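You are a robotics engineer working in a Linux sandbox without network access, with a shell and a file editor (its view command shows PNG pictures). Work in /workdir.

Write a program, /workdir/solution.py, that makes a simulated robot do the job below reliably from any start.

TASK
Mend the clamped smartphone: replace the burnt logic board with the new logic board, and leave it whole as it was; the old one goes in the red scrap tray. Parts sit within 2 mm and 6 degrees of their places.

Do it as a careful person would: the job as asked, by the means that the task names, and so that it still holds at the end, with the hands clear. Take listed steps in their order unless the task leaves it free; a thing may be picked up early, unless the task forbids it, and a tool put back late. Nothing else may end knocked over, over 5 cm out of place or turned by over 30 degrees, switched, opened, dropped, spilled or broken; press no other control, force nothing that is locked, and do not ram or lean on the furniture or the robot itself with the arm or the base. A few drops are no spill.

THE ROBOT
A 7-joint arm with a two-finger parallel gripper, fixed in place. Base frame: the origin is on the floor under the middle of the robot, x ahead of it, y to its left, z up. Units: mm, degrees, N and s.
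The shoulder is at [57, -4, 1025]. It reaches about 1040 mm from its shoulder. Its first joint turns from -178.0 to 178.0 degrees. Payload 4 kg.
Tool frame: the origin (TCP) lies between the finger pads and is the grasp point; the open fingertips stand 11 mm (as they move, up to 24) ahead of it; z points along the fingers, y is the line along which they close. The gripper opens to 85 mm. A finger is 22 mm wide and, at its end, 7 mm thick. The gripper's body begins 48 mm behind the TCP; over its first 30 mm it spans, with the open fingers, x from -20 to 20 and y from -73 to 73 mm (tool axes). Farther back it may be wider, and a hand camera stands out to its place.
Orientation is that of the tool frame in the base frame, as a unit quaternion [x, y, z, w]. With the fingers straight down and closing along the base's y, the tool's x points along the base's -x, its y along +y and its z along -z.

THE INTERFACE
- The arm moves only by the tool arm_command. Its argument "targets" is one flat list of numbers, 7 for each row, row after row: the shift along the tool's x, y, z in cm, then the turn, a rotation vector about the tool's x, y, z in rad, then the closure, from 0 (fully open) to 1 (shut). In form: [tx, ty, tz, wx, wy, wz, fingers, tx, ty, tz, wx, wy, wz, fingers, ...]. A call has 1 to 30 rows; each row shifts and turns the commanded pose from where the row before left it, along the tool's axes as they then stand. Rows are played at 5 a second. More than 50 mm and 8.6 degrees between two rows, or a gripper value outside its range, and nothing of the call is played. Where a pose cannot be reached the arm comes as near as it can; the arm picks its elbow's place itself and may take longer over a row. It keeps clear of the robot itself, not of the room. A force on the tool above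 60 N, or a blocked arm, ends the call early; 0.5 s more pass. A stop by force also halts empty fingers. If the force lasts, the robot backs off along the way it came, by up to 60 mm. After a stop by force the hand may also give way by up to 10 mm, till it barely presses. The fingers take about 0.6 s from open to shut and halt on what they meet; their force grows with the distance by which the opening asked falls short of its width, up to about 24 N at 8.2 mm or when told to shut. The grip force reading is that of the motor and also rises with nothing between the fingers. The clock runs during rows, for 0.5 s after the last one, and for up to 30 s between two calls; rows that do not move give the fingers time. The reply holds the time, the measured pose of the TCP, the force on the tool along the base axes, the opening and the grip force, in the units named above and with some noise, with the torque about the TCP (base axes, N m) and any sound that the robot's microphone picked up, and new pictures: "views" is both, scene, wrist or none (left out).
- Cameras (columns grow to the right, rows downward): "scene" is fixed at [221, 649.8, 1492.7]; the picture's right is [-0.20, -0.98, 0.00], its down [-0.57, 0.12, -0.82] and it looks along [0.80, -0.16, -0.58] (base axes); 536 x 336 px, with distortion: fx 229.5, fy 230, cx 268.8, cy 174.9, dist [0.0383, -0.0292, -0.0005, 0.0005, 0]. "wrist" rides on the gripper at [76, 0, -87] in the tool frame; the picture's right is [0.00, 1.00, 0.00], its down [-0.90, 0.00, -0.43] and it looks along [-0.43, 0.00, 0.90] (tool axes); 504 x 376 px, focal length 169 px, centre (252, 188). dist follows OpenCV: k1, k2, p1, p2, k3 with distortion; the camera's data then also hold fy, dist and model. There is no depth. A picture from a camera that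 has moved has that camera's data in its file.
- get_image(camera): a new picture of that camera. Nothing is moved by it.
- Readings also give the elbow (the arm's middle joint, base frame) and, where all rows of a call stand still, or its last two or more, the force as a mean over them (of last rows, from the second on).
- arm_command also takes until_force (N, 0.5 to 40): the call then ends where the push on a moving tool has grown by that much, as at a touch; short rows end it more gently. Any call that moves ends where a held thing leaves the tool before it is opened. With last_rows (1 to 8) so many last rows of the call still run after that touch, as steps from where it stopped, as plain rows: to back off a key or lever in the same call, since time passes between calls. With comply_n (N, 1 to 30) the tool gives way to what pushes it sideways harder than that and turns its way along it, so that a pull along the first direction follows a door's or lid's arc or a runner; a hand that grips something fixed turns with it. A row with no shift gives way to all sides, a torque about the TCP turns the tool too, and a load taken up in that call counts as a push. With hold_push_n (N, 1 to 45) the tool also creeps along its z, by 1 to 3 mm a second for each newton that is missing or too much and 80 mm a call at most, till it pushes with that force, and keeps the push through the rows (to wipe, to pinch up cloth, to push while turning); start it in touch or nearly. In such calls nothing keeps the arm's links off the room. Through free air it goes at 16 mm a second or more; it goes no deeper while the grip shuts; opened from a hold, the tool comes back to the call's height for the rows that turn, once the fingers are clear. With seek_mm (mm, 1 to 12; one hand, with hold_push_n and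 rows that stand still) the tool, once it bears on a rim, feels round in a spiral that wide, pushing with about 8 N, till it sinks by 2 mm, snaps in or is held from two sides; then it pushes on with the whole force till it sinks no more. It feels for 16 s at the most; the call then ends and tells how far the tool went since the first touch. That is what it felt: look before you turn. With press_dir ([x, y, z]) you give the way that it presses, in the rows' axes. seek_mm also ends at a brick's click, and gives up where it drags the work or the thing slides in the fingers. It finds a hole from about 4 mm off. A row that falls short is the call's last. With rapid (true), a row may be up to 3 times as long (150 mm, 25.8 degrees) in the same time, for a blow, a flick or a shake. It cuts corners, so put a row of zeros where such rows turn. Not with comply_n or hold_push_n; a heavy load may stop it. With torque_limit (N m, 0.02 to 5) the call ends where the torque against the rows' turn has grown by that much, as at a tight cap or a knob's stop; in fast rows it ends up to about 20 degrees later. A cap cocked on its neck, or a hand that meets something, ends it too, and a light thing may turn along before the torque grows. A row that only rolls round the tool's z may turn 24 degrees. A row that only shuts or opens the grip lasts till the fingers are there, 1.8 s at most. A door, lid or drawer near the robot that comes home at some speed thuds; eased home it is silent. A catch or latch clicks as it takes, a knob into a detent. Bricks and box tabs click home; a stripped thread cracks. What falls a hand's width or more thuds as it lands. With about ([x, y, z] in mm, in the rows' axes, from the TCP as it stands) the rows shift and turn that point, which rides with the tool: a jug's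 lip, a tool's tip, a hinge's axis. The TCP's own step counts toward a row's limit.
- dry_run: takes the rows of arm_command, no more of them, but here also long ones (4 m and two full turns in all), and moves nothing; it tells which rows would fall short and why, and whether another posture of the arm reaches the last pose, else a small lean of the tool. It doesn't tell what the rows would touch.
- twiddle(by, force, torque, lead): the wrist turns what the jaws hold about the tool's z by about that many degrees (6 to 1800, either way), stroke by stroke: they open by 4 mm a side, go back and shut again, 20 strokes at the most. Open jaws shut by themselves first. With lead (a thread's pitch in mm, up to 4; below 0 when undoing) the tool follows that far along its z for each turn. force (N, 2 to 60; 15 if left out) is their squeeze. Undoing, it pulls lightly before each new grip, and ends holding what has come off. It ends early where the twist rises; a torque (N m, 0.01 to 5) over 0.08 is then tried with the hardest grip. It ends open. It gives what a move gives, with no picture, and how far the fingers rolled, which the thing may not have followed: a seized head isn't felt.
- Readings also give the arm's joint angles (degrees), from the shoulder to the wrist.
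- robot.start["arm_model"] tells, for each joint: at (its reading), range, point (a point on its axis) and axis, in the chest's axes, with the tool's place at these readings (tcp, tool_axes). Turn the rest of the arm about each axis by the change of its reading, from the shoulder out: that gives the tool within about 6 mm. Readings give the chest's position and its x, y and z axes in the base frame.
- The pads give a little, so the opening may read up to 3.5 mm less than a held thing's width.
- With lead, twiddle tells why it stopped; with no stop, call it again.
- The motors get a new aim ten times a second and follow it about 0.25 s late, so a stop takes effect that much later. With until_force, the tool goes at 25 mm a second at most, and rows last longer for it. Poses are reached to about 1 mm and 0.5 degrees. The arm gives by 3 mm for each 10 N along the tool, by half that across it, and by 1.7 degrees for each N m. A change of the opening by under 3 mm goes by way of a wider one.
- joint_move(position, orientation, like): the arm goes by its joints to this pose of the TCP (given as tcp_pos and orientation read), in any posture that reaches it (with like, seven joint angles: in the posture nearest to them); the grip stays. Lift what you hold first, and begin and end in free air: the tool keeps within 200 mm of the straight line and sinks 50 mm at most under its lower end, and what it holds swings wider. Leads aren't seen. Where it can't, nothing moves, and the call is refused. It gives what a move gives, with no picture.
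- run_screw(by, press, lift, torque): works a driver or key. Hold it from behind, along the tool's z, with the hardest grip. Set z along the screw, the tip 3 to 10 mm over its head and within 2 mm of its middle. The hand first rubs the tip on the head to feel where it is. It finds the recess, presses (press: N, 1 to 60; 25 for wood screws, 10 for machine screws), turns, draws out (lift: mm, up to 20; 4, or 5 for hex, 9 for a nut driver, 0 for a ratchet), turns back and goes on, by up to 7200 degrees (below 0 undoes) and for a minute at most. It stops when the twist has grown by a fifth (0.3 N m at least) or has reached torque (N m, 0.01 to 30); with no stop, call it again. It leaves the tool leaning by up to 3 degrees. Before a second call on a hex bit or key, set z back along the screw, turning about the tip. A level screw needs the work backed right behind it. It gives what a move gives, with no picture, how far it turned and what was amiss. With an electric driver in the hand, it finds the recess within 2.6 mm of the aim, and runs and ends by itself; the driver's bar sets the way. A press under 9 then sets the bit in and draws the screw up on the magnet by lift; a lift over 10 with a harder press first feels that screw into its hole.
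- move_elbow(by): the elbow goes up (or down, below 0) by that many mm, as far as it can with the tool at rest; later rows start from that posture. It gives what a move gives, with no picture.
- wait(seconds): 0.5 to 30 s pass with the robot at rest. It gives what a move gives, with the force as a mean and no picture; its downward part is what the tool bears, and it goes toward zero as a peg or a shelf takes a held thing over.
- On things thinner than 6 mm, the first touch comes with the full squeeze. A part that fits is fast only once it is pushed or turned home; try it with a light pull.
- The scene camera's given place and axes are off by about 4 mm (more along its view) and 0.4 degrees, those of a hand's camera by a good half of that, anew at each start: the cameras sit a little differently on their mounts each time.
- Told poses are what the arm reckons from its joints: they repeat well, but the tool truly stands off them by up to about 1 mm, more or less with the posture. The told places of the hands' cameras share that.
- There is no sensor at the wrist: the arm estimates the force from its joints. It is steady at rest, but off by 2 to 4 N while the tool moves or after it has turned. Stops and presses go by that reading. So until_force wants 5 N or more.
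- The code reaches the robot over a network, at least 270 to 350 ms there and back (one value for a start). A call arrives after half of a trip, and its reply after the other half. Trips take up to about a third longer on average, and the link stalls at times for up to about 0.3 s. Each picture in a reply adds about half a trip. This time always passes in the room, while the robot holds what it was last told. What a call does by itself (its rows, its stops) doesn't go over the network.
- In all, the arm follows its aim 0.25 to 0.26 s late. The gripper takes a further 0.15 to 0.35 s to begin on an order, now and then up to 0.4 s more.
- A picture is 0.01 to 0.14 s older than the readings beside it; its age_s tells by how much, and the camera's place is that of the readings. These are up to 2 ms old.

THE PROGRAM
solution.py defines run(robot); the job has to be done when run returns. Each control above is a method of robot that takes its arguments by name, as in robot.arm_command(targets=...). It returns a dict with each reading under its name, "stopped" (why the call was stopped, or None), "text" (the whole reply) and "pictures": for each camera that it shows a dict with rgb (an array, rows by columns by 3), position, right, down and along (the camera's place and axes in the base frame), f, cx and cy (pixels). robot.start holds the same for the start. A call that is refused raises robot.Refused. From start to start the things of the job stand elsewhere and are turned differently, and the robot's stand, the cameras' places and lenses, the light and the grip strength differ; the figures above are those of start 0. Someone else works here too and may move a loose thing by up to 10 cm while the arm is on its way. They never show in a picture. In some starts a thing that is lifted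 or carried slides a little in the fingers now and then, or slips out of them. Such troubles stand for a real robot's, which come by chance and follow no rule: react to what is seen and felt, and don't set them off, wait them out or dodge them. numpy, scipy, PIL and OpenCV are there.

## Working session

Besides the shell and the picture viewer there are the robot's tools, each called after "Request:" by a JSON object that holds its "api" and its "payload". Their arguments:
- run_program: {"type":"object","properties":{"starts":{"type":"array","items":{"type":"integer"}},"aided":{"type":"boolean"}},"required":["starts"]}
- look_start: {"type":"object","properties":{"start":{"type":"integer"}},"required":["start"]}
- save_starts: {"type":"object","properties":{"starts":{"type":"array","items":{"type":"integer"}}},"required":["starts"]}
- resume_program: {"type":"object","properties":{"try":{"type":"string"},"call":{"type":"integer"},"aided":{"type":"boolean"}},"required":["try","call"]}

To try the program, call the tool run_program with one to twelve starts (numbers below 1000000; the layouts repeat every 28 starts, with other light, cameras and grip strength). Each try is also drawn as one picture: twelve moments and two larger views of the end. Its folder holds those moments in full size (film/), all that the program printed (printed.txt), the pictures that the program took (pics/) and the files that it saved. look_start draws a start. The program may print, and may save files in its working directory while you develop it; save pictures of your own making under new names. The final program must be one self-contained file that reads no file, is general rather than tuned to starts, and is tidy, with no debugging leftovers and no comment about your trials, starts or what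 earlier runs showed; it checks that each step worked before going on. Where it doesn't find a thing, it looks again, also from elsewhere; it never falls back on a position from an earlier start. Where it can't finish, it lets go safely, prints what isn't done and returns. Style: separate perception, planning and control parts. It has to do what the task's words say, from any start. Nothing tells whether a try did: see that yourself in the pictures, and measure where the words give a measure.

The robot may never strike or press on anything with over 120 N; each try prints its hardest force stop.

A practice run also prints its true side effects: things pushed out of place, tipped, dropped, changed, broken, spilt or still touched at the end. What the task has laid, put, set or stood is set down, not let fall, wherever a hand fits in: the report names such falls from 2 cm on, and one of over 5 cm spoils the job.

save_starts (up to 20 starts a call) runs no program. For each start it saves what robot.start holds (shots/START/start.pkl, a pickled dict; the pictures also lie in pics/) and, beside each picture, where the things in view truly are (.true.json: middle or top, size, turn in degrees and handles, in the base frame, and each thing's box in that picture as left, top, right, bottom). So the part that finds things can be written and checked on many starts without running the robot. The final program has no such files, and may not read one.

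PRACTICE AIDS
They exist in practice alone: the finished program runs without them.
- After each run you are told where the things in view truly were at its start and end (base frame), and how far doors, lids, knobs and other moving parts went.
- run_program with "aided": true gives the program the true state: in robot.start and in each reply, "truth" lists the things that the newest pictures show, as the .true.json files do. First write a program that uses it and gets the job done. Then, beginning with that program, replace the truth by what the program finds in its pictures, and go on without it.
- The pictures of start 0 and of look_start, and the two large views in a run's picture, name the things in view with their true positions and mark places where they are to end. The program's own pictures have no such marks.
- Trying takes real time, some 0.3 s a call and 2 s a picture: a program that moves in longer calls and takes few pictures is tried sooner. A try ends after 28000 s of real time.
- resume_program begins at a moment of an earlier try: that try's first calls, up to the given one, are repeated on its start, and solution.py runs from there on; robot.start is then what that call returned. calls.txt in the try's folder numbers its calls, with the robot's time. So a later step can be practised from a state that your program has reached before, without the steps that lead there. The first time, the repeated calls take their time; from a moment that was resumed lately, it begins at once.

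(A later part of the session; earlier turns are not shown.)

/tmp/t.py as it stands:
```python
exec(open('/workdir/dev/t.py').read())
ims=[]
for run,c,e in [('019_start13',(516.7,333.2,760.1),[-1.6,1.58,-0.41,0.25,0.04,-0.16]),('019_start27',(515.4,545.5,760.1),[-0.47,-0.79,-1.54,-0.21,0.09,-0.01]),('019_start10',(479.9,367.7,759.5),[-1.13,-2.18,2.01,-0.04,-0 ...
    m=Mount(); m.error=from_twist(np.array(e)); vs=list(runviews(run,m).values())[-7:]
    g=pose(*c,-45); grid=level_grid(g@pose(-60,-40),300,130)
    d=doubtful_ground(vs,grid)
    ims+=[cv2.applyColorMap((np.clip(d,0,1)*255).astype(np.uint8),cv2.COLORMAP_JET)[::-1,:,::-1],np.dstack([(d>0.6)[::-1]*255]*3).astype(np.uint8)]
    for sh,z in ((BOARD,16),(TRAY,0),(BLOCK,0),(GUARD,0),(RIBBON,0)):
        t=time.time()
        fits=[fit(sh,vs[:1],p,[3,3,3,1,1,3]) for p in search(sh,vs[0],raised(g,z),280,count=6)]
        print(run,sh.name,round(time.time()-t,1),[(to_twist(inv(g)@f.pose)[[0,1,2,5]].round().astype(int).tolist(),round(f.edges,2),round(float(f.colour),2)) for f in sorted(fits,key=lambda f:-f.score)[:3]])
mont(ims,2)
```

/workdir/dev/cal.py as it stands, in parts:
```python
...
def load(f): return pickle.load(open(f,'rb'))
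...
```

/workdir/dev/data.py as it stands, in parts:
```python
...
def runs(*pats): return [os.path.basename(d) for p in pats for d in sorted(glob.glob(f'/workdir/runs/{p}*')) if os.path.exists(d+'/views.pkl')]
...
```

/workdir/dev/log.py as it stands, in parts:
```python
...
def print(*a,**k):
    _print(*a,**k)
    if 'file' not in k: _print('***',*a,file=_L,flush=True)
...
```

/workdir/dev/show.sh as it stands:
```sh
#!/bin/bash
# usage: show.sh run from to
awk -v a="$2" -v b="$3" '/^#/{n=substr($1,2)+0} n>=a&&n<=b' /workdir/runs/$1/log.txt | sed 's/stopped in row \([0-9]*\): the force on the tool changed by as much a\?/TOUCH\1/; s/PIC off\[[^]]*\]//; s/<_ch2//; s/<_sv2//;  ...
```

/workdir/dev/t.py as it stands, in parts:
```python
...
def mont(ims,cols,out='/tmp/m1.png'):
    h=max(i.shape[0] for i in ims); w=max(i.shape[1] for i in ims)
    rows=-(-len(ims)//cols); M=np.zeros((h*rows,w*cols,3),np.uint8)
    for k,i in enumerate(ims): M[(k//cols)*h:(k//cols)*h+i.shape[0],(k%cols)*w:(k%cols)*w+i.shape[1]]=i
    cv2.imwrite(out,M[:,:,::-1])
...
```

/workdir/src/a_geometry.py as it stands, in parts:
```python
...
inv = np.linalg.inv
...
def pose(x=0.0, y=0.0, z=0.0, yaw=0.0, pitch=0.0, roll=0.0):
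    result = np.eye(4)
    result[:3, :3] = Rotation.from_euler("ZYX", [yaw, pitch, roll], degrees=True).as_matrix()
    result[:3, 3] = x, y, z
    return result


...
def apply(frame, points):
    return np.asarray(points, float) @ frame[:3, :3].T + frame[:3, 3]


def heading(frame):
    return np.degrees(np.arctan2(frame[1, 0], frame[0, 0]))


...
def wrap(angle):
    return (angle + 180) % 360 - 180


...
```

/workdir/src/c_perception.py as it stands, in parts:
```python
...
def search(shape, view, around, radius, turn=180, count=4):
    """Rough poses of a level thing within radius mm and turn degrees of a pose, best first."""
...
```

Request:
{"api": "run_program", "payload": {"starts": [50,51,57,58,59,60,61,62,63,64,65,66], "aided": true}}

```text
start 50: the program ran to its end; ended at 527 s after 270 calls; force stops 0; side effects: none; picture: runs/037_start50/film.png
truly, at the start (base frame, mm): new logic board middle [365.0, 707.0, 779.0], turned -29.0 degrees; back shell middle [445.0, 545.0, 784.0], turned -45.0 degrees; red scrap tray top [556.0, 412.0, 764.0], turned -45.0 degrees
truly, at the end (base frame, mm): back shell middle [445.0, 545.0, 784.0], turned -45.0 degrees; burnt logic board middle [547.0, 418.0, 767.0], turned -45.0 degrees; red scrap tray top [556.0, 412.0, 764.0], turned -45.0 degrees; ribbed rest middle [528.0, 599.0, 768.0], turned -45.0 degrees; red scrap tray middle [556.0, 412.0, 769.0], turned -45.0 degrees; small block rest middle [365.0, 707.0, 768.0], turned -29.0 degrees; data cable USB plug middle [484.0, 723.0, 764.0], turned -45.0 degrees; soldering iron cord middle [558.0, 702.0, 765.0]; soldering iron middle [725.0, 634.0, 785.0], turned 45.0 degrees; soldering station middle [546.0, 813.0,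 783.0], turned -45.0 degrees; sim tray middle [472.0, 820.0, 761.0], turned -124.0 degrees; iron rest middle [717.0, 626.0, 776.0], turned -45.0 degrees; soldering station dial middle [507.0, 849.0, 780.0], turned to 0.0 degrees (shut 0.0, open 140.0); stencil pouch middle [501.0, 869.0, 761.0], turned -134.0 degrees; gasket card middle [443.0, 886.0, 769.0], turned -132.0 degrees; connector strip middle [419.0, 885.0, 766.0], turned -42.0 degrees
truly, parts that move: soldering station dial turns from 0 (shut) to 140 (open) degrees: 0 at the start, 0 to 0 on the way, 0 at the end
done: take the back shell off
done: take the board guard off
done: take the ribbon connector off
done: put the burnt logic board in the scrap tray
new logic board: it slipped out of the fingers
new logic board: it is no longer between the fingers
new logic board: it slipped out of the fingers
new logic board: the fingers closed to 55.7 mm
done: fit the new logic board
done: fit the ribbon connector
done: fit the board guard
done: fit the back shell

start 51: the program ran to its end; ended at 382 s after 200 calls; force stops 0; side effects: none; picture: runs/037_start51/film.png
truly, at the start (base frame, mm): new logic board middle [427.0, 545.0, 779.0], turned -38.0 degrees; back shell middle [516.0, 403.0, 784.0], turned -45.0 degrees; red scrap tray top [627.0, 271.0, 764.0], turned -45.0 degrees; small block rest middle [427.0, 545.0, 768.0], turned -38.0 degrees
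truly, at the end (base frame, mm): back shell middle [516.0, 403.0, 784.0], turned -45.0 degrees; burnt logic board middle [616.0, 276.0, 767.0], turned -45.0 degrees; red scrap tray top [627.0, 271.0, 764.0], turned -45.0 degrees; ribbed rest middle [599.0, 457.0, 768.0], turned -45.0 degrees; small block rest middle [427.0, 545.0, 768.0], turned -38.0 degrees; red scrap tray middle [627.0, 271.0, 769.0], turned -45.0 degrees; data cable USB plug middle [555.0, 582.0, 764.0], turned -45.0 degrees; soldering iron cord middle [629.0, 561.0, 765.0]; soldering iron middle [796.0, 492.0, 785.0], turned 45.0 degrees; soldering station middle [617.0, 671.0, 783.0], turned -45.0 degrees; sim tray middle [543.0, 678.0, 761.0], turned -124.0 degrees; iron rest middle [788.0, 484.0, 776.0], turned -45.0 degrees; parts tray middle [520.0, 777.0, 770.0], turned -132.0 degrees; soldering tile middle [891.0, 382.0, 761.0], turned -45.0 degrees; rosin tub lid middle [653.0, 779.0, 784.0], turned -95.0 degrees; glass dish middle [849.0, 636.0, 776.0], turned -45.0 degrees
truly, parts that move: soldering station dial turns from 0 (shut) to 140 (open) degrees: 0 at the start, 0 to 0 on the way, 0 at the end; top pedestal drawer slides from 0 (shut) to 455 (open) mm: 0 at the start, 0 to 0 on the way, 0 at the end
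done: take the back shell off
done: take the board guard off
done: take the ribbon connector off
done: put the burnt logic board in the scrap tray
done: fit the new logic board
done: fit the ribbon connector
done: fit the board guard
done: fit the back shell

start 57: the program ran to its end; ended at 384 s after 204 calls; force stops 0; side effects: none; picture: runs/037_start57/film.png
truly, at the start (base frame, mm): new logic board middle [391.0, 671.0, 779.0], turned -48.0 degrees; back shell middle [481.0, 509.0, 784.0], turned -45.0 degrees; red scrap tray top [592.0, 377.0, 764.0], turned -45.0 degrees; small block rest middle [391.0, 671.0, 768.0], turned -48.0 degrees
truly, at the end (base frame, mm): back shell middle [481.0, 509.0, 784.0], turned -45.0 degrees; burnt logic board middle [579.0, 382.0, 767.0], turned -45.0 degrees; red scrap tray top [592.0, 377.0, 764.0], turned -45.0 degrees; ribbed rest middle [564.0, 564.0, 768.0], turned -45.0 degrees; red scrap tray middle [592.0, 377.0, 769.0], turned -45.0 degrees; data cable USB plug middle [520.0, 688.0, 764.0], turned -45.0 degrees; small block rest middle [391.0, 671.0, 768.0], turned -48.0 degrees; soldering iron cord middle [594.0, 667.0, 765.0]; soldering iron middle [761.0, 598.0, 785.0], turned 45.0 degrees; soldering station middle [582.0, 777.0, 783.0], turned -45.0 degrees; sim tray middle [507.0, 784.0, 761.0], turned -124.0 degrees; iron rest middle [753.0, 590.0, 776.0], turned -45.0 degrees; blue repair board middle [829.0, 508.0, 765.0], turned -36.0 degrees; parts tray middle [484.0, 883.0, 770.0], turned -132.0 degrees; soldering tile middle [856.0, 488.0, 761.0], turned -45.0 degrees; rosin tub lid middle [618.0, 885.0, 784.0], turned -95.0 degrees
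truly, parts that move: soldering station dial turns from 0 (shut) to 140 (open) degrees: 0 at the start, 0 to 0 on the way, 0 at the end
done: take the back shell off
done: take the board guard off
done: take the ribbon connector off
done: put the burnt logic board in the scrap tray
done: fit the new logic board
done: fit the ribbon connector
done: fit the board guard
done: fit the back shell

start 58: the program ran to its end; ended at 645 s after 327 calls; force stops 0; side effects: none; picture: runs/037_start58/film.png
truly, at the start (base frame, mm): new logic board middle [415.0, 658.0, 779.0], turned -58.0 degrees; back shell middle [516.0, 474.0, 784.0], turned -45.0 degrees; red scrap tray top [627.0, 342.0, 764.0], turned -45.0 degrees; red scrap tray middle [627.0, 342.0, 769.0], turned -45.0 degrees
truly, at the end (base frame, mm): back shell middle [516.0, 474.0, 784.0], turned -45.0 degrees; burnt logic board middle [617.0, 349.0, 767.0], turned -45.0 degrees; red scrap tray top [627.0, 342.0, 764.0], turned -45.0 degrees; ribbed rest middle [599.0, 528.0, 768.0], turned -45.0 degrees; red scrap tray middle [627.0, 342.0, 769.0], turned -45.0 degrees; data cable USB plug middle [555.0, 653.0, 764.0], turned -45.0 degrees; soldering iron cord middle [629.0, 632.0, 765.0]; small block rest middle [415.0, 658.0, 768.0], turned -58.0 degrees; soldering iron middle [796.0, 563.0, 785.0], turned 45.0 degrees; soldering station middle [617.0, 742.0, 783.0], turned -45.0 degrees; sim tray middle [542.0, 749.0, 761.0], turned -124.0 degrees; iron rest middle [788.0, 555.0, 776.0], turned -45.0 degrees; soldering station dial middle [577.0, 778.0, 780.0], turned to 0.0 degrees (shut 0.0, open 140.0); stencil pouch middle [572.0, 799.0, 761.0], turned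 -134.0 degrees; parts tray middle [519.0, 848.0, 770.0], turned -132.0 degrees; soldering tile middle [891.0, 453.0, 761.0], turned -45.0 degrees
truly, parts that move: soldering station dial turns from 0 (shut) to 140 (open) degrees: 0 at the start, 0 to 0 on the way, 0 at the end; tweezer leg turns from 0 (shut) to 3 (open) degrees: -0 at the start, -0 to -0 on the way, -0 at the end
done: take the back shell off
done: take the board guard off
done: take the ribbon connector off
done: put the burnt logic board in the scrap tray
new logic board: it does not go into its seat
done: fit the new logic board
done: fit the ribbon connector
done: fit the board guard
done: fit the back shell

start 59: the program ran to its end; ended at 402 s after 203 calls; force stops 0; side effects: none; picture: runs/037_start59/film.png
truly, at the start (base frame, mm): new logic board middle [494.0, 513.0, 779.0], turned -46.0 degrees; back shell middle [551.0, 368.0, 784.0], turned -45.0 degrees; red scrap tray top [662.0, 236.0, 764.0], turned -45.0 degrees; red scrap tray middle [662.0, 236.0, 769.0], turned -45.0 degrees
truly, at the end (base frame, mm): back shell middle [551.0, 368.0, 784.0], turned -45.0 degrees; burnt logic board middle [651.0, 241.0, 767.0], turned -45.0 degrees; red scrap tray top [663.0, 236.0, 764.0], turned -45.0 degrees; ribbed rest middle [634.0, 422.0, 768.0], turned -45.0 degrees; small block rest middle [494.0, 513.0, 768.0], turned -46.0 degrees; red scrap tray middle [663.0, 236.0, 769.0], turned -45.0 degrees; data cable USB plug middle [590.0, 547.0, 764.0], turned -45.0 degrees; soldering iron cord middle [664.0, 526.0, 765.0]; soldering iron middle [831.0, 457.0, 785.0], turned 45.0 degrees; soldering station middle [652.0, 636.0, 783.0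], turned -45.0 degrees; sim tray middle [578.0, 643.0, 761.0], turned -124.0 degrees; iron rest middle [824.0, 449.0, 776.0], turned -45.0 degrees; stencil pouch middle [607.0, 693.0, 761.0], turned -134.0 degrees; blue repair board middle [900.0, 367.0, 765.0], turned -36.0 degrees; parts tray middle [555.0, 742.0, 770.0], turned -132.0 degrees; soldering tile middle [926.0, 347.0, 761.0], turned -45.0 degrees
truly, parts that move: soldering station dial turns from 0 (shut) to 140 (open) degrees: 0 at the start, 0 to 0 on the way, 0 at the end; top pedestal drawer slides from 0 (shut) to 455 (open) mm: 0 at the start, 0 to 0 on the way, 0 at the end
done: take the back shell off
done: take the board guard off
done: take the ribbon connector off
done: put the burnt logic board in the scrap tray
done: fit the new logic board
done: fit the ribbon connector
done: fit the board guard
done: fit the back shell

start 60: the program ran to its end; ended at 369 s after 198 calls; force stops 0; side effects: none; picture: runs/037_start60/film.png
truly, at the start (base frame, mm): new logic board middle [410.0, 509.0, 779.0], turned -57.0 degrees; back shell middle [552.0, 368.0, 784.0], turned -45.0 degrees; red scrap tray top [663.0, 235.0, 764.0], turned -45.0 degrees; small block rest middle [410.0, 509.0, 768.0], turned -57.0 degrees
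truly, at the end (base frame, mm): back shell middle [552.0, 368.0, 784.0], turned -45.0 degrees; burnt logic board middle [649.0, 239.0, 767.0], turned -45.0 degrees; red scrap tray top [662.0, 235.0, 764.0], turned -45.0 degrees; ribbed rest middle [634.0, 422.0, 768.0], turned -45.0 degrees; red scrap tray middle [662.0, 235.0, 769.0], turned -45.0 degrees; data cable USB plug middle [591.0, 546.0, 764.0], turned -45.0 degrees; soldering iron cord middle [664.0, 525.0, 765.0]; small block rest middle [410.0, 509.0, 768.0], turned -57.0 degrees; soldering iron middle [832.0, 457.0, 785.0], turned 45.0 degrees; soldering station middle [652.0, 636.0, 783.0], turned -45.0 degrees; sim tray middle [578.0, 643.0, 761.0], turned -124.0 degrees; iron rest middle [824.0, 449.0, 776.0], turned -45.0 degrees; soldering station dial middle [613.0, 672.0, 780.0], turned to 0.0 degrees (shut 0.0, open 140.0); stencil pouch middle [608.0, 692.0, 761.0], turned -134.0 degrees; gasket card middle [549.0, 709.0, 769.0], turned -132.0 degrees; connector strip middle [525.0, 708.0, 766.0], turned -42.0 degrees
truly, parts that move: soldering station dial turns from 0 (shut) to 140 (open) degrees: 0 at the start, 0 to 0 on the way, 0 at the end
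done: take the back shell off
done: take the board guard off
done: take the ribbon connector off
done: put the burnt logic board in the scrap tray
done: fit the new logic board
done: fit the ribbon connector
done: fit the board guard
done: fit the back shell

start 61: the program ran to its end; ended at 370 s after 199 calls; force stops 0; side effects: none; picture: runs/037_start61/film.png
truly, at the start (base frame, mm): new logic board middle [396.0, 541.0, 779.0], turned -78.0 degrees; back shell middle [481.0, 368.0, 784.0], turned -45.0 degrees; red scrap tray top [592.0, 235.0, 764.0], turned -45.0 degrees; small block rest middle [396.0, 541.0, 768.0], turned -78.0 degrees
truly, at the end (base frame, mm): back shell middle [481.0, 368.0, 784.0], turned -45.0 degrees; burnt logic board middle [582.0, 243.0, 767.0], turned -45.0 degrees; red scrap tray top [592.0, 236.0, 764.0], turned -45.0 degrees; ribbed rest middle [564.0, 422.0, 768.0], turned -45.0 degrees; red scrap tray middle [592.0, 236.0, 769.0], turned -45.0 degrees; data cable USB plug middle [520.0, 546.0, 764.0], turned -45.0 degrees; small block rest middle [396.0, 541.0, 768.0], turned -78.0 degrees; soldering iron cord middle [594.0, 525.0, 765.0]; soldering iron middle [761.0, 457.0, 785.0], turned 45.0 degrees; soldering station middle [582.0, 636.0, 783.0], turned -45.0 degrees; sim tray middle [507.0, 643.0, 761.0], turned -124.0 degrees; iron rest middle [753.0, 449.0, 776.0], turned -45.0 degrees; blue repair board middle [829.0, 367.0, 765.0], turned -36.0 degrees; parts tray middle [484.0, 742.0, 770.0], turned -132.0 degrees; soldering tile middle [856.0, 346.0, 761.0], turned -45.0 degrees; rosin tub lid middle [618.0, 744.0, 784.0], turned -95.0 degrees
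truly, parts that move: tweezer leg turns from 0 (shut) to 3 (open) degrees: -0 at the start, -0 to -0 on the way, -0 at the end; soldering station dial turns from 0 (shut) to 140 (open) degrees: 0 at the start, 0 to 0 on the way, 0 at the end
done: take the back shell off
done: take the board guard off
done: take the ribbon connector off
done: put the burnt logic board in the scrap tray
done: fit the new logic board
done: fit the ribbon connector
done: fit the board guard
done: fit the back shell

start 62: the program ran to its end; ended at 381 s after 200 calls; force stops 0; side effects: none; picture: runs/037_start62/film.png
truly, at the start (base frame, mm): new logic board middle [469.0, 537.0, 779.0], turned -69.0 degrees; back shell middle [551.0, 368.0, 784.0], turned -45.0 degrees; red scrap tray top [662.0, 236.0, 764.0], turned -45.0 degrees
truly, at the end (base frame, mm): back shell middle [551.0, 368.0, 784.0], turned -45.0 degrees; burnt logic board middle [652.0, 240.0, 767.0], turned -45.0 degrees; red scrap tray top [663.0, 236.0, 764.0], turned -45.0 degrees; ribbed rest middle [634.0, 422.0, 768.0], turned -45.0 degrees; red scrap tray middle [663.0, 236.0, 769.0], turned -45.0 degrees; data cable USB plug middle [590.0, 547.0, 764.0], turned -45.0 degrees; small block rest middle [469.0, 537.0, 768.0], turned -69.0 degrees; soldering iron cord middle [664.0, 526.0, 765.0]; soldering iron middle [831.0, 457.0, 785.0], turned 45.0 degrees; soldering station middle [652.0, 636.0, 783.0], turned -45.0 degrees; sim tray middle [578.0, 643.0, 761.0], turned -124.0 degrees; iron rest middle [824.0, 449.0, 776.0], turned -45.0 degrees; soldering station dial middle [613.0, 672.0, 780.0], turned to 0.0 degrees (shut 0.0, open 140.0); stencil pouch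 middle [607.0, 693.0, 761.0], turned -134.0 degrees; gasket card middle [549.0, 709.0, 769.0], turned -132.0 degrees; connector strip middle [525.0, 708.0, 766.0], turned -42.0 degrees
truly, parts that move: soldering station dial turns from 0 (shut) to 140 (open) degrees: 0 at the start, 0 to 0 on the way, 0 at the end
done: take the back shell off
done: take the board guard off
done: take the ribbon connector off
done: put the burnt logic board in the scrap tray
done: fit the new logic board
done: fit the ribbon connector
done: fit the board guard
done: fit the back shell

start 63: the program ran to its end; ended at 552 s after 276 calls; force stops 0; side effects: none; picture: runs/037_start63/film.png
truly, at the start (base frame, mm): new logic board middle [357.0, 601.0, 779.0], turned -51.0 degrees; back shell middle [516.0, 474.0, 784.0], turned -45.0 degrees; red scrap tray top [627.0, 342.0, 764.0], turned -45.0 degrees
truly, at the end (base frame, mm): back shell middle [516.0, 474.0, 784.0], turned -45.0 degrees; burnt logic board middle [615.0, 347.0, 767.0], turned -45.0 degrees; red scrap tray top [627.0, 342.0, 764.0], turned -45.0 degrees; ribbed rest middle [599.0, 528.0, 768.0], turned -45.0 degrees; red scrap tray middle [627.0, 342.0, 769.0], turned -45.0 degrees; data cable USB plug middle [555.0, 653.0, 764.0], turned -45.0 degrees; soldering iron cord middle [629.0, 632.0, 765.0]; small block rest middle [357.0, 601.0, 768.0], turned -51.0 degrees; soldering iron middle [796.0, 563.0, 785.0], turned 45.0 degrees; soldering station middle [617.0, 742.0, 783.0], turned -45.0 degrees; sim tray middle [542.0, 749.0, 761.0], turned -124.0 degrees; iron rest middle [788.0, 555.0, 776.0], turned -45.0 degrees; parts tray middle [519.0, 848.0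, 770.0], turned -132.0 degrees; soldering tile middle [891.0, 453.0, 761.0], turned -45.0 degrees; rosin tub lid middle [653.0, 850.0, 784.0], turned -95.0 degrees; glass dish middle [848.0, 707.0, 776.0], turned -45.0 degrees
truly, parts that move: soldering station dial turns from 0 (shut) to 140 (open) degrees: 0 at the start, 0 to 0 on the way, 0 at the end
done: take the back shell off
done: take the board guard off
done: take the ribbon connector off
done: put the burnt logic board in the scrap tray
new logic board: it is no longer between the fingers
new logic board: it slipped out of the fingers
done: fit the new logic board
done: fit the ribbon connector
done: fit the board guard
done: fit the back shell

start 64: the program ran to its end; ended at 384 s after 195 calls; force stops 0; side effects: none; picture: runs/037_start64/film.png
truly, at the start (base frame, mm): new logic board middle [419.0, 643.0, 779.0], turned -46.0 degrees; back shell middle [481.0, 509.0, 784.0], turned -45.0 degrees; red scrap tray top [592.0, 377.0, 764.0], turned -45.0 degrees
truly, at the end (base frame, mm): back shell middle [481.0, 509.0, 784.0], turned -45.0 degrees; burnt logic board middle [582.0, 385.0, 767.0], turned -45.0 degrees; red scrap tray top [592.0, 377.0, 764.0], turned -45.0 degrees; ribbed rest middle [563.0, 564.0, 768.0], turned -45.0 degrees; small block rest middle [419.0, 643.0, 768.0], turned -46.0 degrees; red scrap tray middle [592.0, 377.0, 769.0], turned -45.0 degrees; data cable USB plug middle [520.0, 688.0, 764.0], turned -45.0 degrees; soldering iron cord middle [593.0, 667.0, 765.0]; soldering iron middle [761.0, 599.0, 785.0], turned 45.0 degrees; soldering station middle [581.0, 778.0, 783.0], turned -45.0 degrees; sim tray middle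 [507.0, 784.0, 761.0], turned -124.0 degrees; iron rest middle [753.0, 591.0, 776.0], turned -45.0 degrees; stencil pouch middle [536.0, 834.0, 761.0], turned -134.0 degrees; parts tray middle [484.0, 883.0, 770.0], turned -132.0 degrees; soldering tile middle [855.0, 488.0, 761.0], turned -45.0 degrees; rosin tub lid middle [617.0, 886.0, 784.0], turned -95.0 degrees
truly, parts that move: soldering station dial turns from 0 (shut) to 140 (open) degrees: 0 at the start, 0 to 0 on the way, 0 at the end
done: take the back shell off
done: take the board guard off
done: take the ribbon connector off
done: put the burnt logic board in the scrap tray
done: fit the new logic board
done: fit the ribbon connector
done: fit the board guard
done: fit the back shell

start 65: the program ran to its end; ended at 391 s after 202 calls; force stops 0; side effects: none; picture: runs/037_start65/film.png
truly, at the start (base frame, mm): new logic board middle [384.0, 633.0, 779.0], turned -31.0 degrees; back shell middle [445.0, 474.0, 784.0], turned -45.0 degrees; red scrap tray top [556.0, 342.0, 764.0], turned -45.0 degrees; red scrap tray middle [556.0, 342.0, 769.0], turned -45.0 degrees; board change leaflet middle [786.0, 175.0, 893.0], turned -45.0 degrees
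truly, at the end (base frame, mm): back shell middle [445.0, 474.0, 784.0], turned -45.0 degrees; burnt logic board middle [546.0, 346.0, 767.0], turned -45.0 degrees; red scrap tray top [556.0, 342.0, 764.0], turned -45.0 degrees; ribbed rest middle [528.0, 528.0, 768.0], turned -45.0 degrees; small block rest middle [384.0, 633.0, 768.0], turned -31.0 degrees; red scrap tray middle [556.0, 342.0, 769.0], turned -45.0 degrees; data cable USB plug middle [484.0, 653.0, 764.0], turned -45.0 degrees; soldering iron cord middle [558.0, 632.0, 765.0]; soldering iron middle [725.0, 563.0, 785.0], turned 45.0 degrees; soldering station middle [546.0, 742.0, 783.0], turned -45.0 degrees; sim tray middle [472.0, 749.0, 761.0], turned -124.0 degrees; iron rest middle [717.0, 555.0, 776.0], turned -45.0 degrees; soldering tile middle [820.0, 453.0, 761.0], turned -45.0 degrees; data cable middle [288.0, 844.0, 762.0]; glass dish middle [778.0, 707.0, 776.0], turned -45.0 degrees
truly, parts that move: soldering station dial turns from 0 (shut) to 140 (open) degrees: 0 at the start, 0 to 0 on the way, 0 at the end; top pedestal drawer slides from 0 (shut) to 455 (open) mm: 0 at the start, 0 to 0 on the way, 0 at the end
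done: take the back shell off
done: take the board guard off
done: take the ribbon connector off
done: put the burnt logic board in the scrap tray
done: fit the new logic board
done: fit the ribbon connector
done: fit the board guard
done: fit the back shell

start 66: the program ran to its end; ended at 472 s after 238 calls; force stops 0; side effects: none; picture: runs/037_start66/film.png
truly, at the start (base frame, mm): new logic board middle [384.0, 551.0, 779.0], turned -50.0 degrees; back shell middle [481.0, 368.0, 784.0], turned -45.0 degrees; red scrap tray top [592.0, 236.0, 764.0], turned -45.0 degrees; red scrap tray middle [592.0, 236.0, 769.0], turned -45.0 degrees; board change leaflet middle [819.0, 48.0, 893.0], turned -41.0 degrees
truly, at the end (base frame, mm): back shell middle [481.0, 368.0, 784.0], turned -45.0 degrees; burnt logic board middle [580.0, 242.0, 767.0], turned -45.0 degrees; red scrap tray top [592.0, 236.0, 764.0], turned -45.0 degrees; ribbed rest middle [563.0, 422.0, 768.0], turned -45.0 degrees; red scrap tray middle [592.0, 236.0, 769.0], turned -45.0 degrees; data cable USB plug middle [520.0, 547.0, 764.0], turned -45.0 degrees; soldering iron cord middle [593.0, 526.0, 765.0]; small block rest middle [384.0, 551.0, 768.0], turned -50.0 degrees; soldering iron middle [761.0, 457.0, 785.0], turned 45.0 degrees; soldering station middle [581.0, 636.0, 783.0], turned -45.0 degrees; sim tray middle [507.0, 643.0, 761.0], turned -124.0 degrees; iron rest middle [753.0, 449.0, 776.0], turned -45.0 degrees; soldering station dial middle [542.0, 672.0, 780.0], turned to 0.0 degrees (shut 0.0, open 140.0); stencil pouch middle [537.0, 693.0, 761.0], turned -134.0 degrees; blue repair board middle [829.0, 367.0, 765.0], turned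 -36.0 degrees; soldering tile middle [855.0, 347.0, 761.0], turned -45.0 degrees
truly, parts that move: soldering station dial turns from 0 (shut) to 140 (open) degrees: 0 at the start, 0 to 0 on the way, 0 at the end
done: take the back shell off
done: take the board guard off
done: take the ribbon connector off
done: put the burnt logic board in the scrap tray
done: fit the new logic board
done: fit the ribbon connector
board guard: it slipped out of the fingers
done: fit the board guard
done: fit the back shell
```

```bash
cd /workdir && cp -r src /tmp/src_037; python3 dev/sum.py 037 | cut -c1-420; f(){ n=$(grep -A2 -m1 "grip new" runs/$1/log.txt | grep -m1 '^#' | sed 's/#\([0-9]*\).*/\1/'); W=170 dev/show.sh $1 $((n+$2)) $((n+$3)) | grep -v "settled\|home_in\|follow" | cut -c1-135; }; echo; f 037_start58 2 45; grep -m1 -A14 "grip burnt" runs/037_start58/log.txt | grep fit
```

```text
037_start50 t526.5 shell @-181,-51 | guard @-26,-88 | conne @95,-71 | tray @164,-18 | board @-283,5 #135!new logic board: SLIP #151!new logic board: it is no longer between the fingers #153!new logic board: SLIP #168!new logic board: the fingers closed to 55.7 mm | conne | guard | shell 
037_start51 t382.1 shell @-181,-65 | guard @-246,11 | conne @32,-72 | tray @163,-18 | board | conne | guard | shell 
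037_start57 t383.9 shell @-180,-47 | guard @-56,-88 | conne @65,-72 | tray @162,-19 | board | conne | guard | shell 
037_start58 t644.5 shell @-179,-48 | guard #51:H[0.6,1.3,0.1,0.4,-0.0,0.1] @-279,-27 | conne #74:H[0.0,-0.0,-1.6,-0.1,-0.1,-0.0] #75:H[-0.0,0.4,-1.6,-0.1,-0.2,-0.2] @32,-72 | tray #96:H[1.6,1.2,-1.2,0.1,0.2,-0.1] @162,-19 | boardx13 #197!new logic board: it does not go into its seat @-129,20 | conne | guard | shell 
037_start59 t402.3 shell @-180,-36 | guard @-220,43 | conne @32,-72 | tray @162,-19 | board | conne | guard | shell 
037_start60 t368.5 shell @-61,-87 | guard @-129,84 | conne @107,-69 | tray #91:H[-0.5,0.2,-0.2,0.2,-2.8,0.2] @163,-22 | board | conne | guard | shell 
037_start61 t369.9 shell @-181,-49 | guard @-278,0 | conne @32,-72 | tray @163,-18 | board | conne | guard | shell 
037_start62 t380.9 shell @-181,-47 | guard @-268,31 | conne @32,-70 | tray @164,-19 | board | conne | guard | shell 
037_start63 t551.4 shell @-51,-87 | guard @-288,-36 | conne @114,-64 | tray @162,-19 | board #113!new logic board: it is no longer between the fingers #115!new logic board: SLIP @-123,0 | conne @98,-82 @99,-66 | guard | shell 
037_start64 t383.8 shell @-181,-49 | guard @-276,-54 | conne @31,-72 | tray @162,-16 | board | conne | guard | shell 
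037_start65 t391.0 shell @-180,-36 | guard @-279,-6 | conne @32,-72 | tray @164,-20 | board | conne | guard | shell 
037_start66 t471.8 shell @-180,-39 | guard @-277,37 | conne @31,-71 | tray @162,-19 | board | conne | guard #163!board guard: SLIP #180:H[1.9,0.2,-0.1,0.2,-0.1,0.1] @-280,39 | shell 

#107 t264.5 sight<transfer tip[-204.5 58 ] low37.7 y167 p15.1 w56.8 F[-2 -2 1] 
 fit board sight<transfer n1 [-202.5 59.1 16 0 0 -13.4] d[-0.9 1 0 0 0 -0.3] e0.89 c0.93 s1.00
#112 t271.7 feel_down<reach_for tip[-206.6 59.6] low16.1 y167 p15.1 w56.8 F[1 0 0] 
#115 t276.2 set_opening<pick tip[-206 60] low16.1 y167 p14.9 w50.8 F[0 1 -1] 
 fit board pick<transfer n1 [-202.5 59.9 16 0 0 -13.4] d[-0.2 0.8 0 0 0 0.1] e0.92 c0.87 s0.82
#116 t278.4 pick<transfer tip[-207.2 60.2] low24.4 y167 p14.9 w50.8 F[1 0 -1] 
#117 t279.5 rise<pick tip[-207 59.7] low33.6 y167 p15.0 w50.8 F[0 -1 -1] 
#118 t280.8 carry<pick tip[-206.9 59.8] low33.8 y167 p14.9 w50.8 F[1 -1 0] TRUE[0.8 0.4 2.1] -0 tilt1/0
 in hand vs nominal [-0.3 0.8 -0.5 0.2 0.1 -0.1]
#119 t285.7 carry<install tip[36.7 0.4] low34.9 y180 p14.7 w50.8 F[-1 0 0] TRUE[0.2 -0.9 2 ] 1 tilt1/0
 in hand vs nominal [-0.3 0.8 -0.5 0.2 0.1 -0.1]
#120 t287.4 install<transfer tip[36.6 0 ] low27.1 y-180 p14.7 w50.8 F[0 0 1] TRUE[1 -1.2 1.8] 0 tilt1/0
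 in hand vs nominal [-0.3 0.8 -0.5 0.2 0.1 -0.1]
#125 t293.9 feel_down<push_home tip[36.9 0.6] low25.5 y-180 p14.9 w50.8 F[1 0 2] TOUCH5 
#126 t295.6 feel_down<push_home tip[37 0.6] low25.4 y-180 p14.9 w50.8 F[-1 0 6] 
#127 t297.1 ease<push_home tip[37 0.6] low25.5 y-180 p14.9 w50.8 F[0 1 1] TRUE[0.7 -0.4 1.4] 1 tilt2/0
 in hand vs nominal [-0.3 0.8 -0.5 0.2 0.1 -0.1]
#128 t298.9 install<transfer tip[37.3 -0.2] low26.5 y-180 p14.7 w50.8 F[-1 0 -1] TRUE[0.3 -1 1.4] 0 tilt1/0
 in hand vs nominal [-0.3 0.8 -0.5 0.2 0.1 -0.1]
#133 t305.7 feel_down<push_home tip[37.8 0.1] low25.4 y-180 p15.0 w50.8 F[0 1 1] TOUCH6 
#134 t307.4 feel_down<push_home tip[37.8 0.2] low25.3 y-180 p14.9 w50.8 F[-2 0 5] 
#135 t308.8 ease<push_home tip[37.8 0.1] low25.4 y-180 p15.0 w50.8 F[-1 0 0] TRUE[0.5 -0.6 1.5] 1 tilt1/0
 in hand vs nominal [-0.3 0.8 -0.5 0.2 0.1 -0.1]
#136 t310.4 install<transfer tip[35.5 0 ] low26.3 y180 p14.8 w50.8 F[-2 1 0] TRUE[0.7 -1.2 1.6] 1 tilt1/0
 in hand vs nominal [-0.3 0.8 -0.5 0.2 0.1 -0.1]
#141 t316.8 feel_down<push_home tip[36 0.2] low24.3 y180 p14.7 w50.8 F[-1 0 0] TOUCH5 
#142 t318.6 feel_down<push_home tip[35.9 0.4] low24.2 y180 p14.8 w50.8 F[-1 2 4] 
#143 t320.1 ease<push_home tip[36.2 -0.1] low24.4 y180 p14.8 w50.8 F[1 2 1] TRUE[0 -1.1 1.5] 1 tilt1/0
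 in hand vs nominal [-0.3 0.8 -0.5 0.2 0.1 -0.1]
#144 t321.7 install<transfer tip[38.8 0.1] low26.5 y-180 p15.1 w50.8 F[0 1 0] TRUE[0.2 -1.3 1.4] 1 tilt1/0
 in hand vs nominal [-0.3 0.8 -0.5 0.2 0.1 -0.1]
#149 t328.6 feel_down<push_home tip[37.5 0.1] low25.1 y-180 p14.6 w50.8 F[1 1 1] TOUCH7 
#150 t330.3 feel_down<push_home tip[37.6 0.2] low25.0 y-180 p14.4 w50.8 F[1 0 5] 
      fit  board sight<transfer n1 [39.7 -0.6 19.5 -0.  -0.   0.3] d[ 0.2 -0.6  0.  -0.  -0.   0.3] e0.92 c0.89 s1.00
      fit  board pick<transfer n1 [40.4  0.8 19.5 -0.  -0.   0.3] d[ 0.7  1.4  0.  -0.  -0.   0.1] e0.91 c0.87 s0.67
```

```bash
cd /workdir && W=170 dev/show.sh 037_start58 150 260 | grep "ease<push\|\*\*\*\|grip\|pick<\|let_go<\|sight" | cut -c1-135;  grep "mount" runs/037*/log.txt | cut -c1-130;  W=170 dev/show.sh 037_start58 84 96 | grep -v "follow" | cut -c1-135
```

```text
#151 t331.8 ease<push_home tip[37.5 0.1] low25.1 y-180 p14.6 w50.8 F[3 1 0] TRUE[0.1 -1.3 1.8] 1 tilt1/0
#159 t343.4 ease<push_home tip[37.2 1.1] low25.1 y180 p14.6 w50.8 F[0 0 0] TRUE[0.4 -0.9 1.8] 1 tilt1/0
#167 t354.7 ease<push_home tip[37 -0.4] low25.3 y-180 p14.8 w50.8 F[-1 0 2] TRUE[0.6 -0.8 1.6] 1 tilt2/0
#175 t366.2 ease<push_home tip[36.1 -0.1] low23.8 y179 p15.0 w50.8 F[-2 -2 2] TRUE[0.1 -1 2.1] -0 tilt1/0
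#183 t377.6 ease<push_home tip[36.6 0.1] low25.4 y-179 p14.8 w50.8 F[-1 2 2] TRUE[1 -1.4 1.5] 0 tilt1/0
#191 t389.0 ease<push_home tip[35.7 0.3] low24.4 y180 p14.8 w50.8 F[0 1 2] TRUE[0.5 -1.5 1.5] 1 tilt1/0
#197 t398.2 ease<push_home tip[38.4 -0.4] low25.1 y180 p14.8 w50.8 F[0 3 2] TRUE[0.6 -0.8 1.8] 1 tilt1/0
*** new logic board: it does not go into its seat
#205 t416.4 let_go<park tip[-129.3 20 ] low9.0 y-180 p14.8 w57.5 F[-2 0 -2] 
#206 t417.8 let_go<park tip[-129.5 20 ] low23.4 y-180 p14.8 w57.5 F[-2 -1 -3] 
 fit board let_go<park n1 [-126.1 20.7 0 0 0 0.7] d[0.2 -0.3 0 0 0 0.7] e0.92 c0.94 s1.00
 grip new logic board [-126.1 20.7 0 0 0 0.7] (-5, -0.4, -15, 0.0) overlap 0.4
#207 t420.5 sight<transfer tip[-124.4 20.6] low20.6 y-179 p-14.7 w57.5 F[0 0 -3] 
 fit board sight<transfer n1 [-125 21.1 0 0 0 0.3] d[1.1 0.4 0 0 0 -0.3] e0.85 c0.95 s1.00
 fit board pick<transfer n1 [-125.6 22.6 0.7 0 0 0.4] d[-0.6 1.5 0 0 0 0.1] e0.89 c0.92 s0.79
#215 t435.0 pick<transfer tip[-123.1 21.1] low9.4 y-180 p-14.9 w50.8 F[0 2 -2] 
#225 t452.0 ease<push_home tip[42.3 -0.9] low24.8 y180 p-14.9 w50.8 F[-2 0 1] TRUE[-0.3 -1.9 0.4] -0 tilt1/0
#233 t463.5 ease<push_home tip[42.6 0 ] low25.1 y179 p-15.0 w50.8 F[0 0 1] TRUE[0.1 -2.1 1.1] -0 tilt2/0
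#241 t477.3 ease<push_home tip[41.7 -0.6] low20.7 y180 p-13.4 w50.8 F[-2 -2 0] TRUE[-0.1 -1.4 0.3] -0 tilt0/0
#244 t482.2 let_go<install tip[41.5 -0.1] low29.9 y180 p-13.3 w57.2 F[-1 -1 -1] 
#245 t483.7 let_go<install tip[42 0] low43.9 y180 p-13.3 w57.2 F[0 0 -2] 
 fit board let_go<install n1 [39.8 0.2 19.5 0 0 0.2] d[0.8 -0.1 0 0 0 0.2] e0.92 c0.94 s1.00
*** done: fit the new logic board
 grip ribbon connector [-12.9 -71.4 0 0 0 0.6] (36.5, -0.2, -12, 0.0) overlap 0.2
#246 t485.5 sight<transfer tip[31.6 -71 ] low45.1 y-179 p-12.2 w15.5 F[-1 -1 0] 
#247 t487.0 sight<transfer tip[31.4 -70.7] low19.3 y-179 p-12.1 w15.5 F[0 1 2] 
 fit nector sight<transfer n1 [-12.9 -71.7 0 0 0 0.6] d[0 -0.3 0 0 0 -0.1] e0.95 c0.92 s1.00
 fit nector pick<transfer n1 [-13.2 -71.2 0.6 0 0 0.8] d[-0.3 0.6 0 0 0 0.2] e0.96 c0.86 s0.86
#256 t502.3 pick<transfer tip[30.9 -71.4] low10.1 y-180 p-11.7 w12.0 F[-1 -1 -2] 
runs/037_start50/log.txt:      mount [-2.11, 0.19, 1.7, -0.15, -0.22, 0.03] clamp [445.8 544.2 758.9  -0.   -0.  -45. ]
runs/037_start51/log.txt:      mount [1.67, 2.23, 2.47, 0.1, -0.08, 0.06] clamp [515.5 403.  759.2  -0.    0.  -45. ]
runs/037_start57/log.txt:      mount [1.76, -0.23, 0.53, -0.29, -0.15, -0.04] clamp [480.3 509.  759.1  -0.   -0.  -45.1]
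runs/037_start58/log.txt:      mount [0.37, -0.06, -0.45, -0.06, 0.31, -0.17] clamp [517.1 475.1 758.7  -0.   -0.  -44.6]
runs/037_start59/log.txt:      mount [1.0, -0.73, 2.77, 0.05, 0.2, -0.23] clamp [550.5 368.5 758.9  -0.    0.  -44.9]
runs/037_start60/log.txt:      mount [2.27, 2.83, -1.4, 0.14, 0.06, 0.07] clamp [551.8 367.4 759.2  -0.   -0.  -44.9]
runs/037_start61/log.txt:      mount [1.02, -0.82, 3.52, 0.09, 0.06, 0.08] clamp [480.5 367.8 759.2  -0.   -0.  -44.9]
runs/037_start62/log.txt:      mount [1.61, 1.58, 0.4, 0.05, -0.01, 0.15] clamp [550.  368.9 758.6  -0.    0.  -44.8]
runs/037_start63/log.txt:      mount [0.44, 1.04, 0.87, 0.13, -0.09, -0.13] clamp [515.6 474.7 759.6   0.   -0.  -45. ]
runs/037_start64/log.txt:      mount [-0.12, -1.26, 1.89, 0.17, 0.14, 0.48] clamp [481.3 509.6 759.4  -0.   -0.  -45. ]
runs/037_start65/log.txt:      mount [0.58, 0.43, 3.99, -0.09, 0.17, -0.09] clamp [445.5 474.4 759.2  -0.   -0.  -45. ]
runs/037_start66/log.txt:      mount [2.97, 0.2, -1.24, 0.09, 0.01, 0.22] clamp [480.2 367.2 759.4  -0.   -0.  -44.9]
#84 t220.7 sight<transfer tip[42 -0.5] low45.7 y-180 p-14.8 w54.8 F[-2 0 -3] 
#85 t222.0 sight<transfer tip[41.8 -0.5] low40.0 y-180 p-14.8 w54.8 F[0 1 -2] 
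 fit board sight<transfer n1 [39.7 -0.6 19.5 0 0 0.3] d[0.2 -0.6 0 0 0 0.3] e0.92 c0.89 s1.00
#86 t223.6 home_in<reach_for tip[41.9 -1.1] low26.1 y-179 p-14.8 w54.8 F[0 0 0] 
#87 t224.7 home_in<reach_for tip[42.2 -1.1] low26.2 y-179 p-14.9 w54.8 F[0 0 -1] 
#88 t225.7 home_in<reach_for tip[42.4 -0.8] low25.9 y-180 p-14.7 w54.8 F[0 0 0] 
#89 t226.8 home_in<reach_for tip[42.4 -0.7] low26.2 y-180 p-15.3 w54.8 F[-2 0 0] 
#90 t230.0 feel_down<reach_for tip[41.5 -0.1] low19.9 y-180 p-15.2 w54.8 F[2 0 2] TOUCH11 
#91 t231.7 feel_down<reach_for tip[41.5 0 ] low19.9 y-180 p-15.2 w55.2 F[1 -1 6] 
#92 t232.9 ease<reach_for tip[41.5 -0.1] low19.9 y-180 p-15.2 w54.8 F[2 0 2] 
#93 t235.0 set_opening<pick tip[41.4 -0.3] low20.3 y-180 p-15.2 w50.8 F[-3 -2 2] 
 fit board pick<transfer n1 [40.4 0.8 19.5 0 0 0.3] d[0.7 1.4 0 0 0 0.1] e0.91 c0.87 s0.67
#94 t237.5 pick<transfer tip[41.7 -0.2] low28.6 y-180 p-15.2 w50.8 F[1 0 0] 
#95 t238.6 rise<pick tip[42.1 -0.2] low34.0 y-180 p-15.2 w50.8 F[2 -1 -1] 
#96 t239.9 carry<pick tip[42.1 -0.2] low35.0 y-180 p-15.2 w50.8 F[3 0 -2] TRUE[-0.8 -2.1 1.6] -0 tilt0/0
 in hand vs nominal [1.6 1.2 -1.2 0.1 0.2 -0.1]
```

```bash
cd /workdir && cat > /tmp/a.py <<'E'
exec(open('/workdir/dev/data.py').read())
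import re
rows=[]
for run in runs('02[5-9]','03'):
    try: R=pickle.load(open(f'/workdir/runs/{run}/views.pkl','rb'))
    except Exception: continue
    T={n:(tool,tr) for n,p,tool,op,me,C,tr in R}; C=R[-1][5]
    sh=[t for n in sorted(T)[:12] for t in T[n][1] or [] if t['name']=='back shell']
    if not sh: continue
    P=pose(sh[0]['centre'][0],sh[0]['centre'][1],760,-45)
    L=open(f'/workdir/runs/{run}/log.txt').read().splitlines()
    i=[k for k,l in enumerate(L) if 'grip new' in l]
    if not i: continue
    rel=[]; tries=[]; out=[]
    def flush():
        if rel and tries:
            r=np.mean(rel,0); H=pose(*r[:3],r[3])
            for k,(tool,low,pitch) in enumerate(tries):
                B=inv(P)@tool@pose(*r[:3]); yaw=wrap(heading(inv(P)@tool)+r[3])
                rows.append((run,k,B[0,3]-39.5,B[1,3],yaw,low,pitch))
        rel.clear(); tries.clear()
    last=None
    for l in L[i[0]:]:
        if l.startswith('*** done') : break
        if l.startswith('***') or 'set_opening<pick' in l: flush()
        if not l.startswith('#'): continue
        n=int(l.split()[0][1:])
        if n in T and 'TRUE' in l and ('carry<' in l or 'install<transfer' in l):
            t=[t for t in T[n][1] if t['name']=='new logic board'][0]
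            rel.append(np.r_[apply(inv(T[n][0]),t['centre']),wrap(t['yaw']-heading(T[n][0])+180)-180 if 0 else wrap(t['yaw']-heading(T[n][0])-180)+180])
        if 'ease<push_home' in l and n in T:
            tries.append((T[n][0],float(re.search(r'low([\d.-]+)',l).group(1)),float(re.search(r' p([\d.-]+)',l).group(1))))
    flush()
pickle.dump(rows,open('/tmp/rows.pkl','wb'))
a=np.array([r[1:] for r in rows]); ok=a[:,4]<21.3
print(len(a),ok.sum()); first=a[:,0]==0
for name,m in (('first ok',first&ok),('first bad',first&~ok),('p-15 first',first&(a[:,5]<0)),('p+15 first',first&(a[:,5]>0)&(a[:,5]<20)),('p+24 first',first&(a[:,5]>20))): print(name,m.sum(),ok[m].mean(),a[m,1:4].mean(0),a[m,1:4].std(0))
im=np.full((500,1000,3),255,np.uint8)
for (k,x,y,yaw,low,p),o in zip(a,ok):
    col=(0,160,0) if o else (255,0,0) if low>23.2 else (255,160,0)
    cv2.circle(im,(int(250+x*80),int(250-y*80)),5 if k==0 else 2,col,-1); cv2.circle(im,(int(750+x*80),int(250-yaw*60)),5 if k==0 else 2,col,-1)
for c in (250,750):
    for d in (-2,-1,0,1,2): cv2.line(im,(c+80*d,0),(c+80*d,500),(0,0,0) if d==0 else (200,200,200)); cv2.line(im,(c-240,250+d*(80 if c==250 else 60)),(c+240,250+d*(80 if c==250 else 60)),(0,0,0) if d==0 else (200,200,200))
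mont([im],1)
E
python3 /tmp/a.py
```

```text
205 67
first ok 56 1.0 [-0.18  0.18  0.28] [0.52 0.34 0.62]
first bad 26 0.0 [0.47 0.62 1.89] [0.88 0.54 0.88]
p-15 first 40 0.85 [-0.29  0.18  0.42] [0.67 0.34 0.83]
p+15 first 34 0.47058823529411764 [0.46 0.5  1.17] [0.59 0.52 1.09]
p+24 first 8 0.75 [-0.2   0.3   1.07] [0.48 0.45 1.07]
```

View /tmp/m1.png

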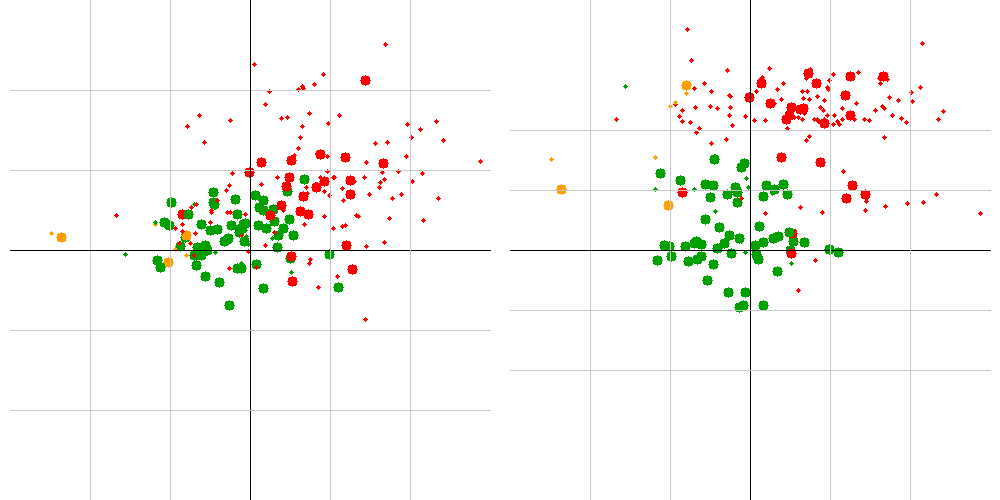

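```bash
cd /workdir && cat > /tmp/b.py <<'E'
import re,glob,numpy as np
np.set_printoptions(suppress=True,precision=2,linewidth=170)
R={}
for d in sorted(glob.glob('/workdir/runs/03[3-7]*')):
    name=None; cur=[]; nom=None; k=0; seen=set()
    def flush():
        if cur and (name,pitch,seat) not in seen: R.setdefault((name,pitch,seat),[]).append(np.r_[np.mean(cur,0),nom]); seen.add((name,pitch,seat))
        cur.clear()
    for l in open(d+'/log.txt'):
        m=re.match(r'\s+grip (\w+ \w+)\D*?(DOWN)? \[([^]]*)\] \(([^)]*)\)',l)
        if m:
            flush(); name=m.group(1); pitch=float(m.group(4).split(',')[2]); z=float(m.group(3).split()[2]); seat='seat' if z>18 else 'block' if z>10 else 'bench'; nom=None
        elif l.startswith('***'): flush()
        elif 'in hand' in l and nom is None: nom=np.array(re.search(r'\[(.*)\]',l).group(1).split(),float)[[0,1,5]]
        elif 'TRUE' in l and 'stopped' not in l and ('carry<' in l or 'install<tr' in l):
            m=re.search(r'TRUE\[([^]]*)\] (\S+)',l); v=np.r_[np.array(m.group(1).split(),float)[:2],float(m.group(2))]
            if abs(v).max()<3.5: cur.append(v)
for k in sorted(R):
    a=np.array(R[k])
    if len(a)>3: print(k,len(a),'TRUE',a[:,:3].mean(0),a[:,:3].std(0),'nominal',a[:,3:].mean(0),a[:,3:].std(0))
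E
python3 /tmp/b.py
```

```text
('back shell', 0.0, 'bench') 52 TRUE [-0.26 -0.09 -0.03] [0.53 0.47 0.16] nominal [0.02 0.14 0.03] [0.34 0.22 0.16]
('back shell', 0.0, 'seat') 47 TRUE [-0.2  -0.17  0.  ] [0.43 0.48 0.  ] nominal [-0.01  0.19  0.1 ] [0.35 0.25 0.19]
('board guard', -6.0, 'bench') 51 TRUE [-0.34 -0.3  -0.16] [0.65 0.4  0.35] nominal [0.37 0.28 0.16] [0.45 0.22 0.33]
('board guard', -6.0, 'seat') 47 TRUE [-0.24 -0.18 -0.14] [0.59 0.37 0.34] nominal [0.07 0.27 0.06] [0.46 0.26 0.35]
('burnt logic', -15.0, 'seat') 44 TRUE [-0.54 -0.02 -0.45] [0.66 0.54 0.6 ] nominal [0.33 0.05 0.19] [0.69 0.27 0.64]
('new logic', -15.0, 'bench') 5 TRUE [-0.3  -0.23 -0.24] [0.45 0.92 0.39] nominal [0.38 0.16 0.44] [0.65 0.39 0.64]
('new logic', -15.0, 'block') 28 TRUE [-0.27  0.11 -0.01] [0.66 0.38 0.51] nominal [ 0.27 -0.07 -0.09] [0.5  0.17 0.39]
('new logic', -15.0, 'seat') 5 TRUE [-0.51  0.12 -0.2 ] [1.55 0.59 0.4 ] nominal [ 0.58 -0.02  0.18] [0.44 0.19 0.25]
('new logic', 15.0, 'block') 18 TRUE [ 0.25 -0.13  0.08] [0.65 0.5  0.46] nominal [-0.24  0.12 -0.07] [0.4  0.29 0.28]
('new logic', 24.0, 'block') 5 TRUE [-0.03 -0.04  0.05] [0.22 0.11 0.49] nominal [ 0.18 -0.02 -0.34] [0.44 0.07 0.3 ]
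('ribbon connector', -12.0, 'bench') 54 TRUE [-0.02 -0.   -0.02] [0.56 0.52 0.31] nominal [-0.04 -0.03  0.19] [0.38 0.28 0.33]
('ribbon connector', -12.0, 'seat') 47 TRUE [-0.27  0.06 -0.05] [0.55 0.54 0.28] nominal [-0.05  0.01  0.05] [0.41 0.28 0.34]
```

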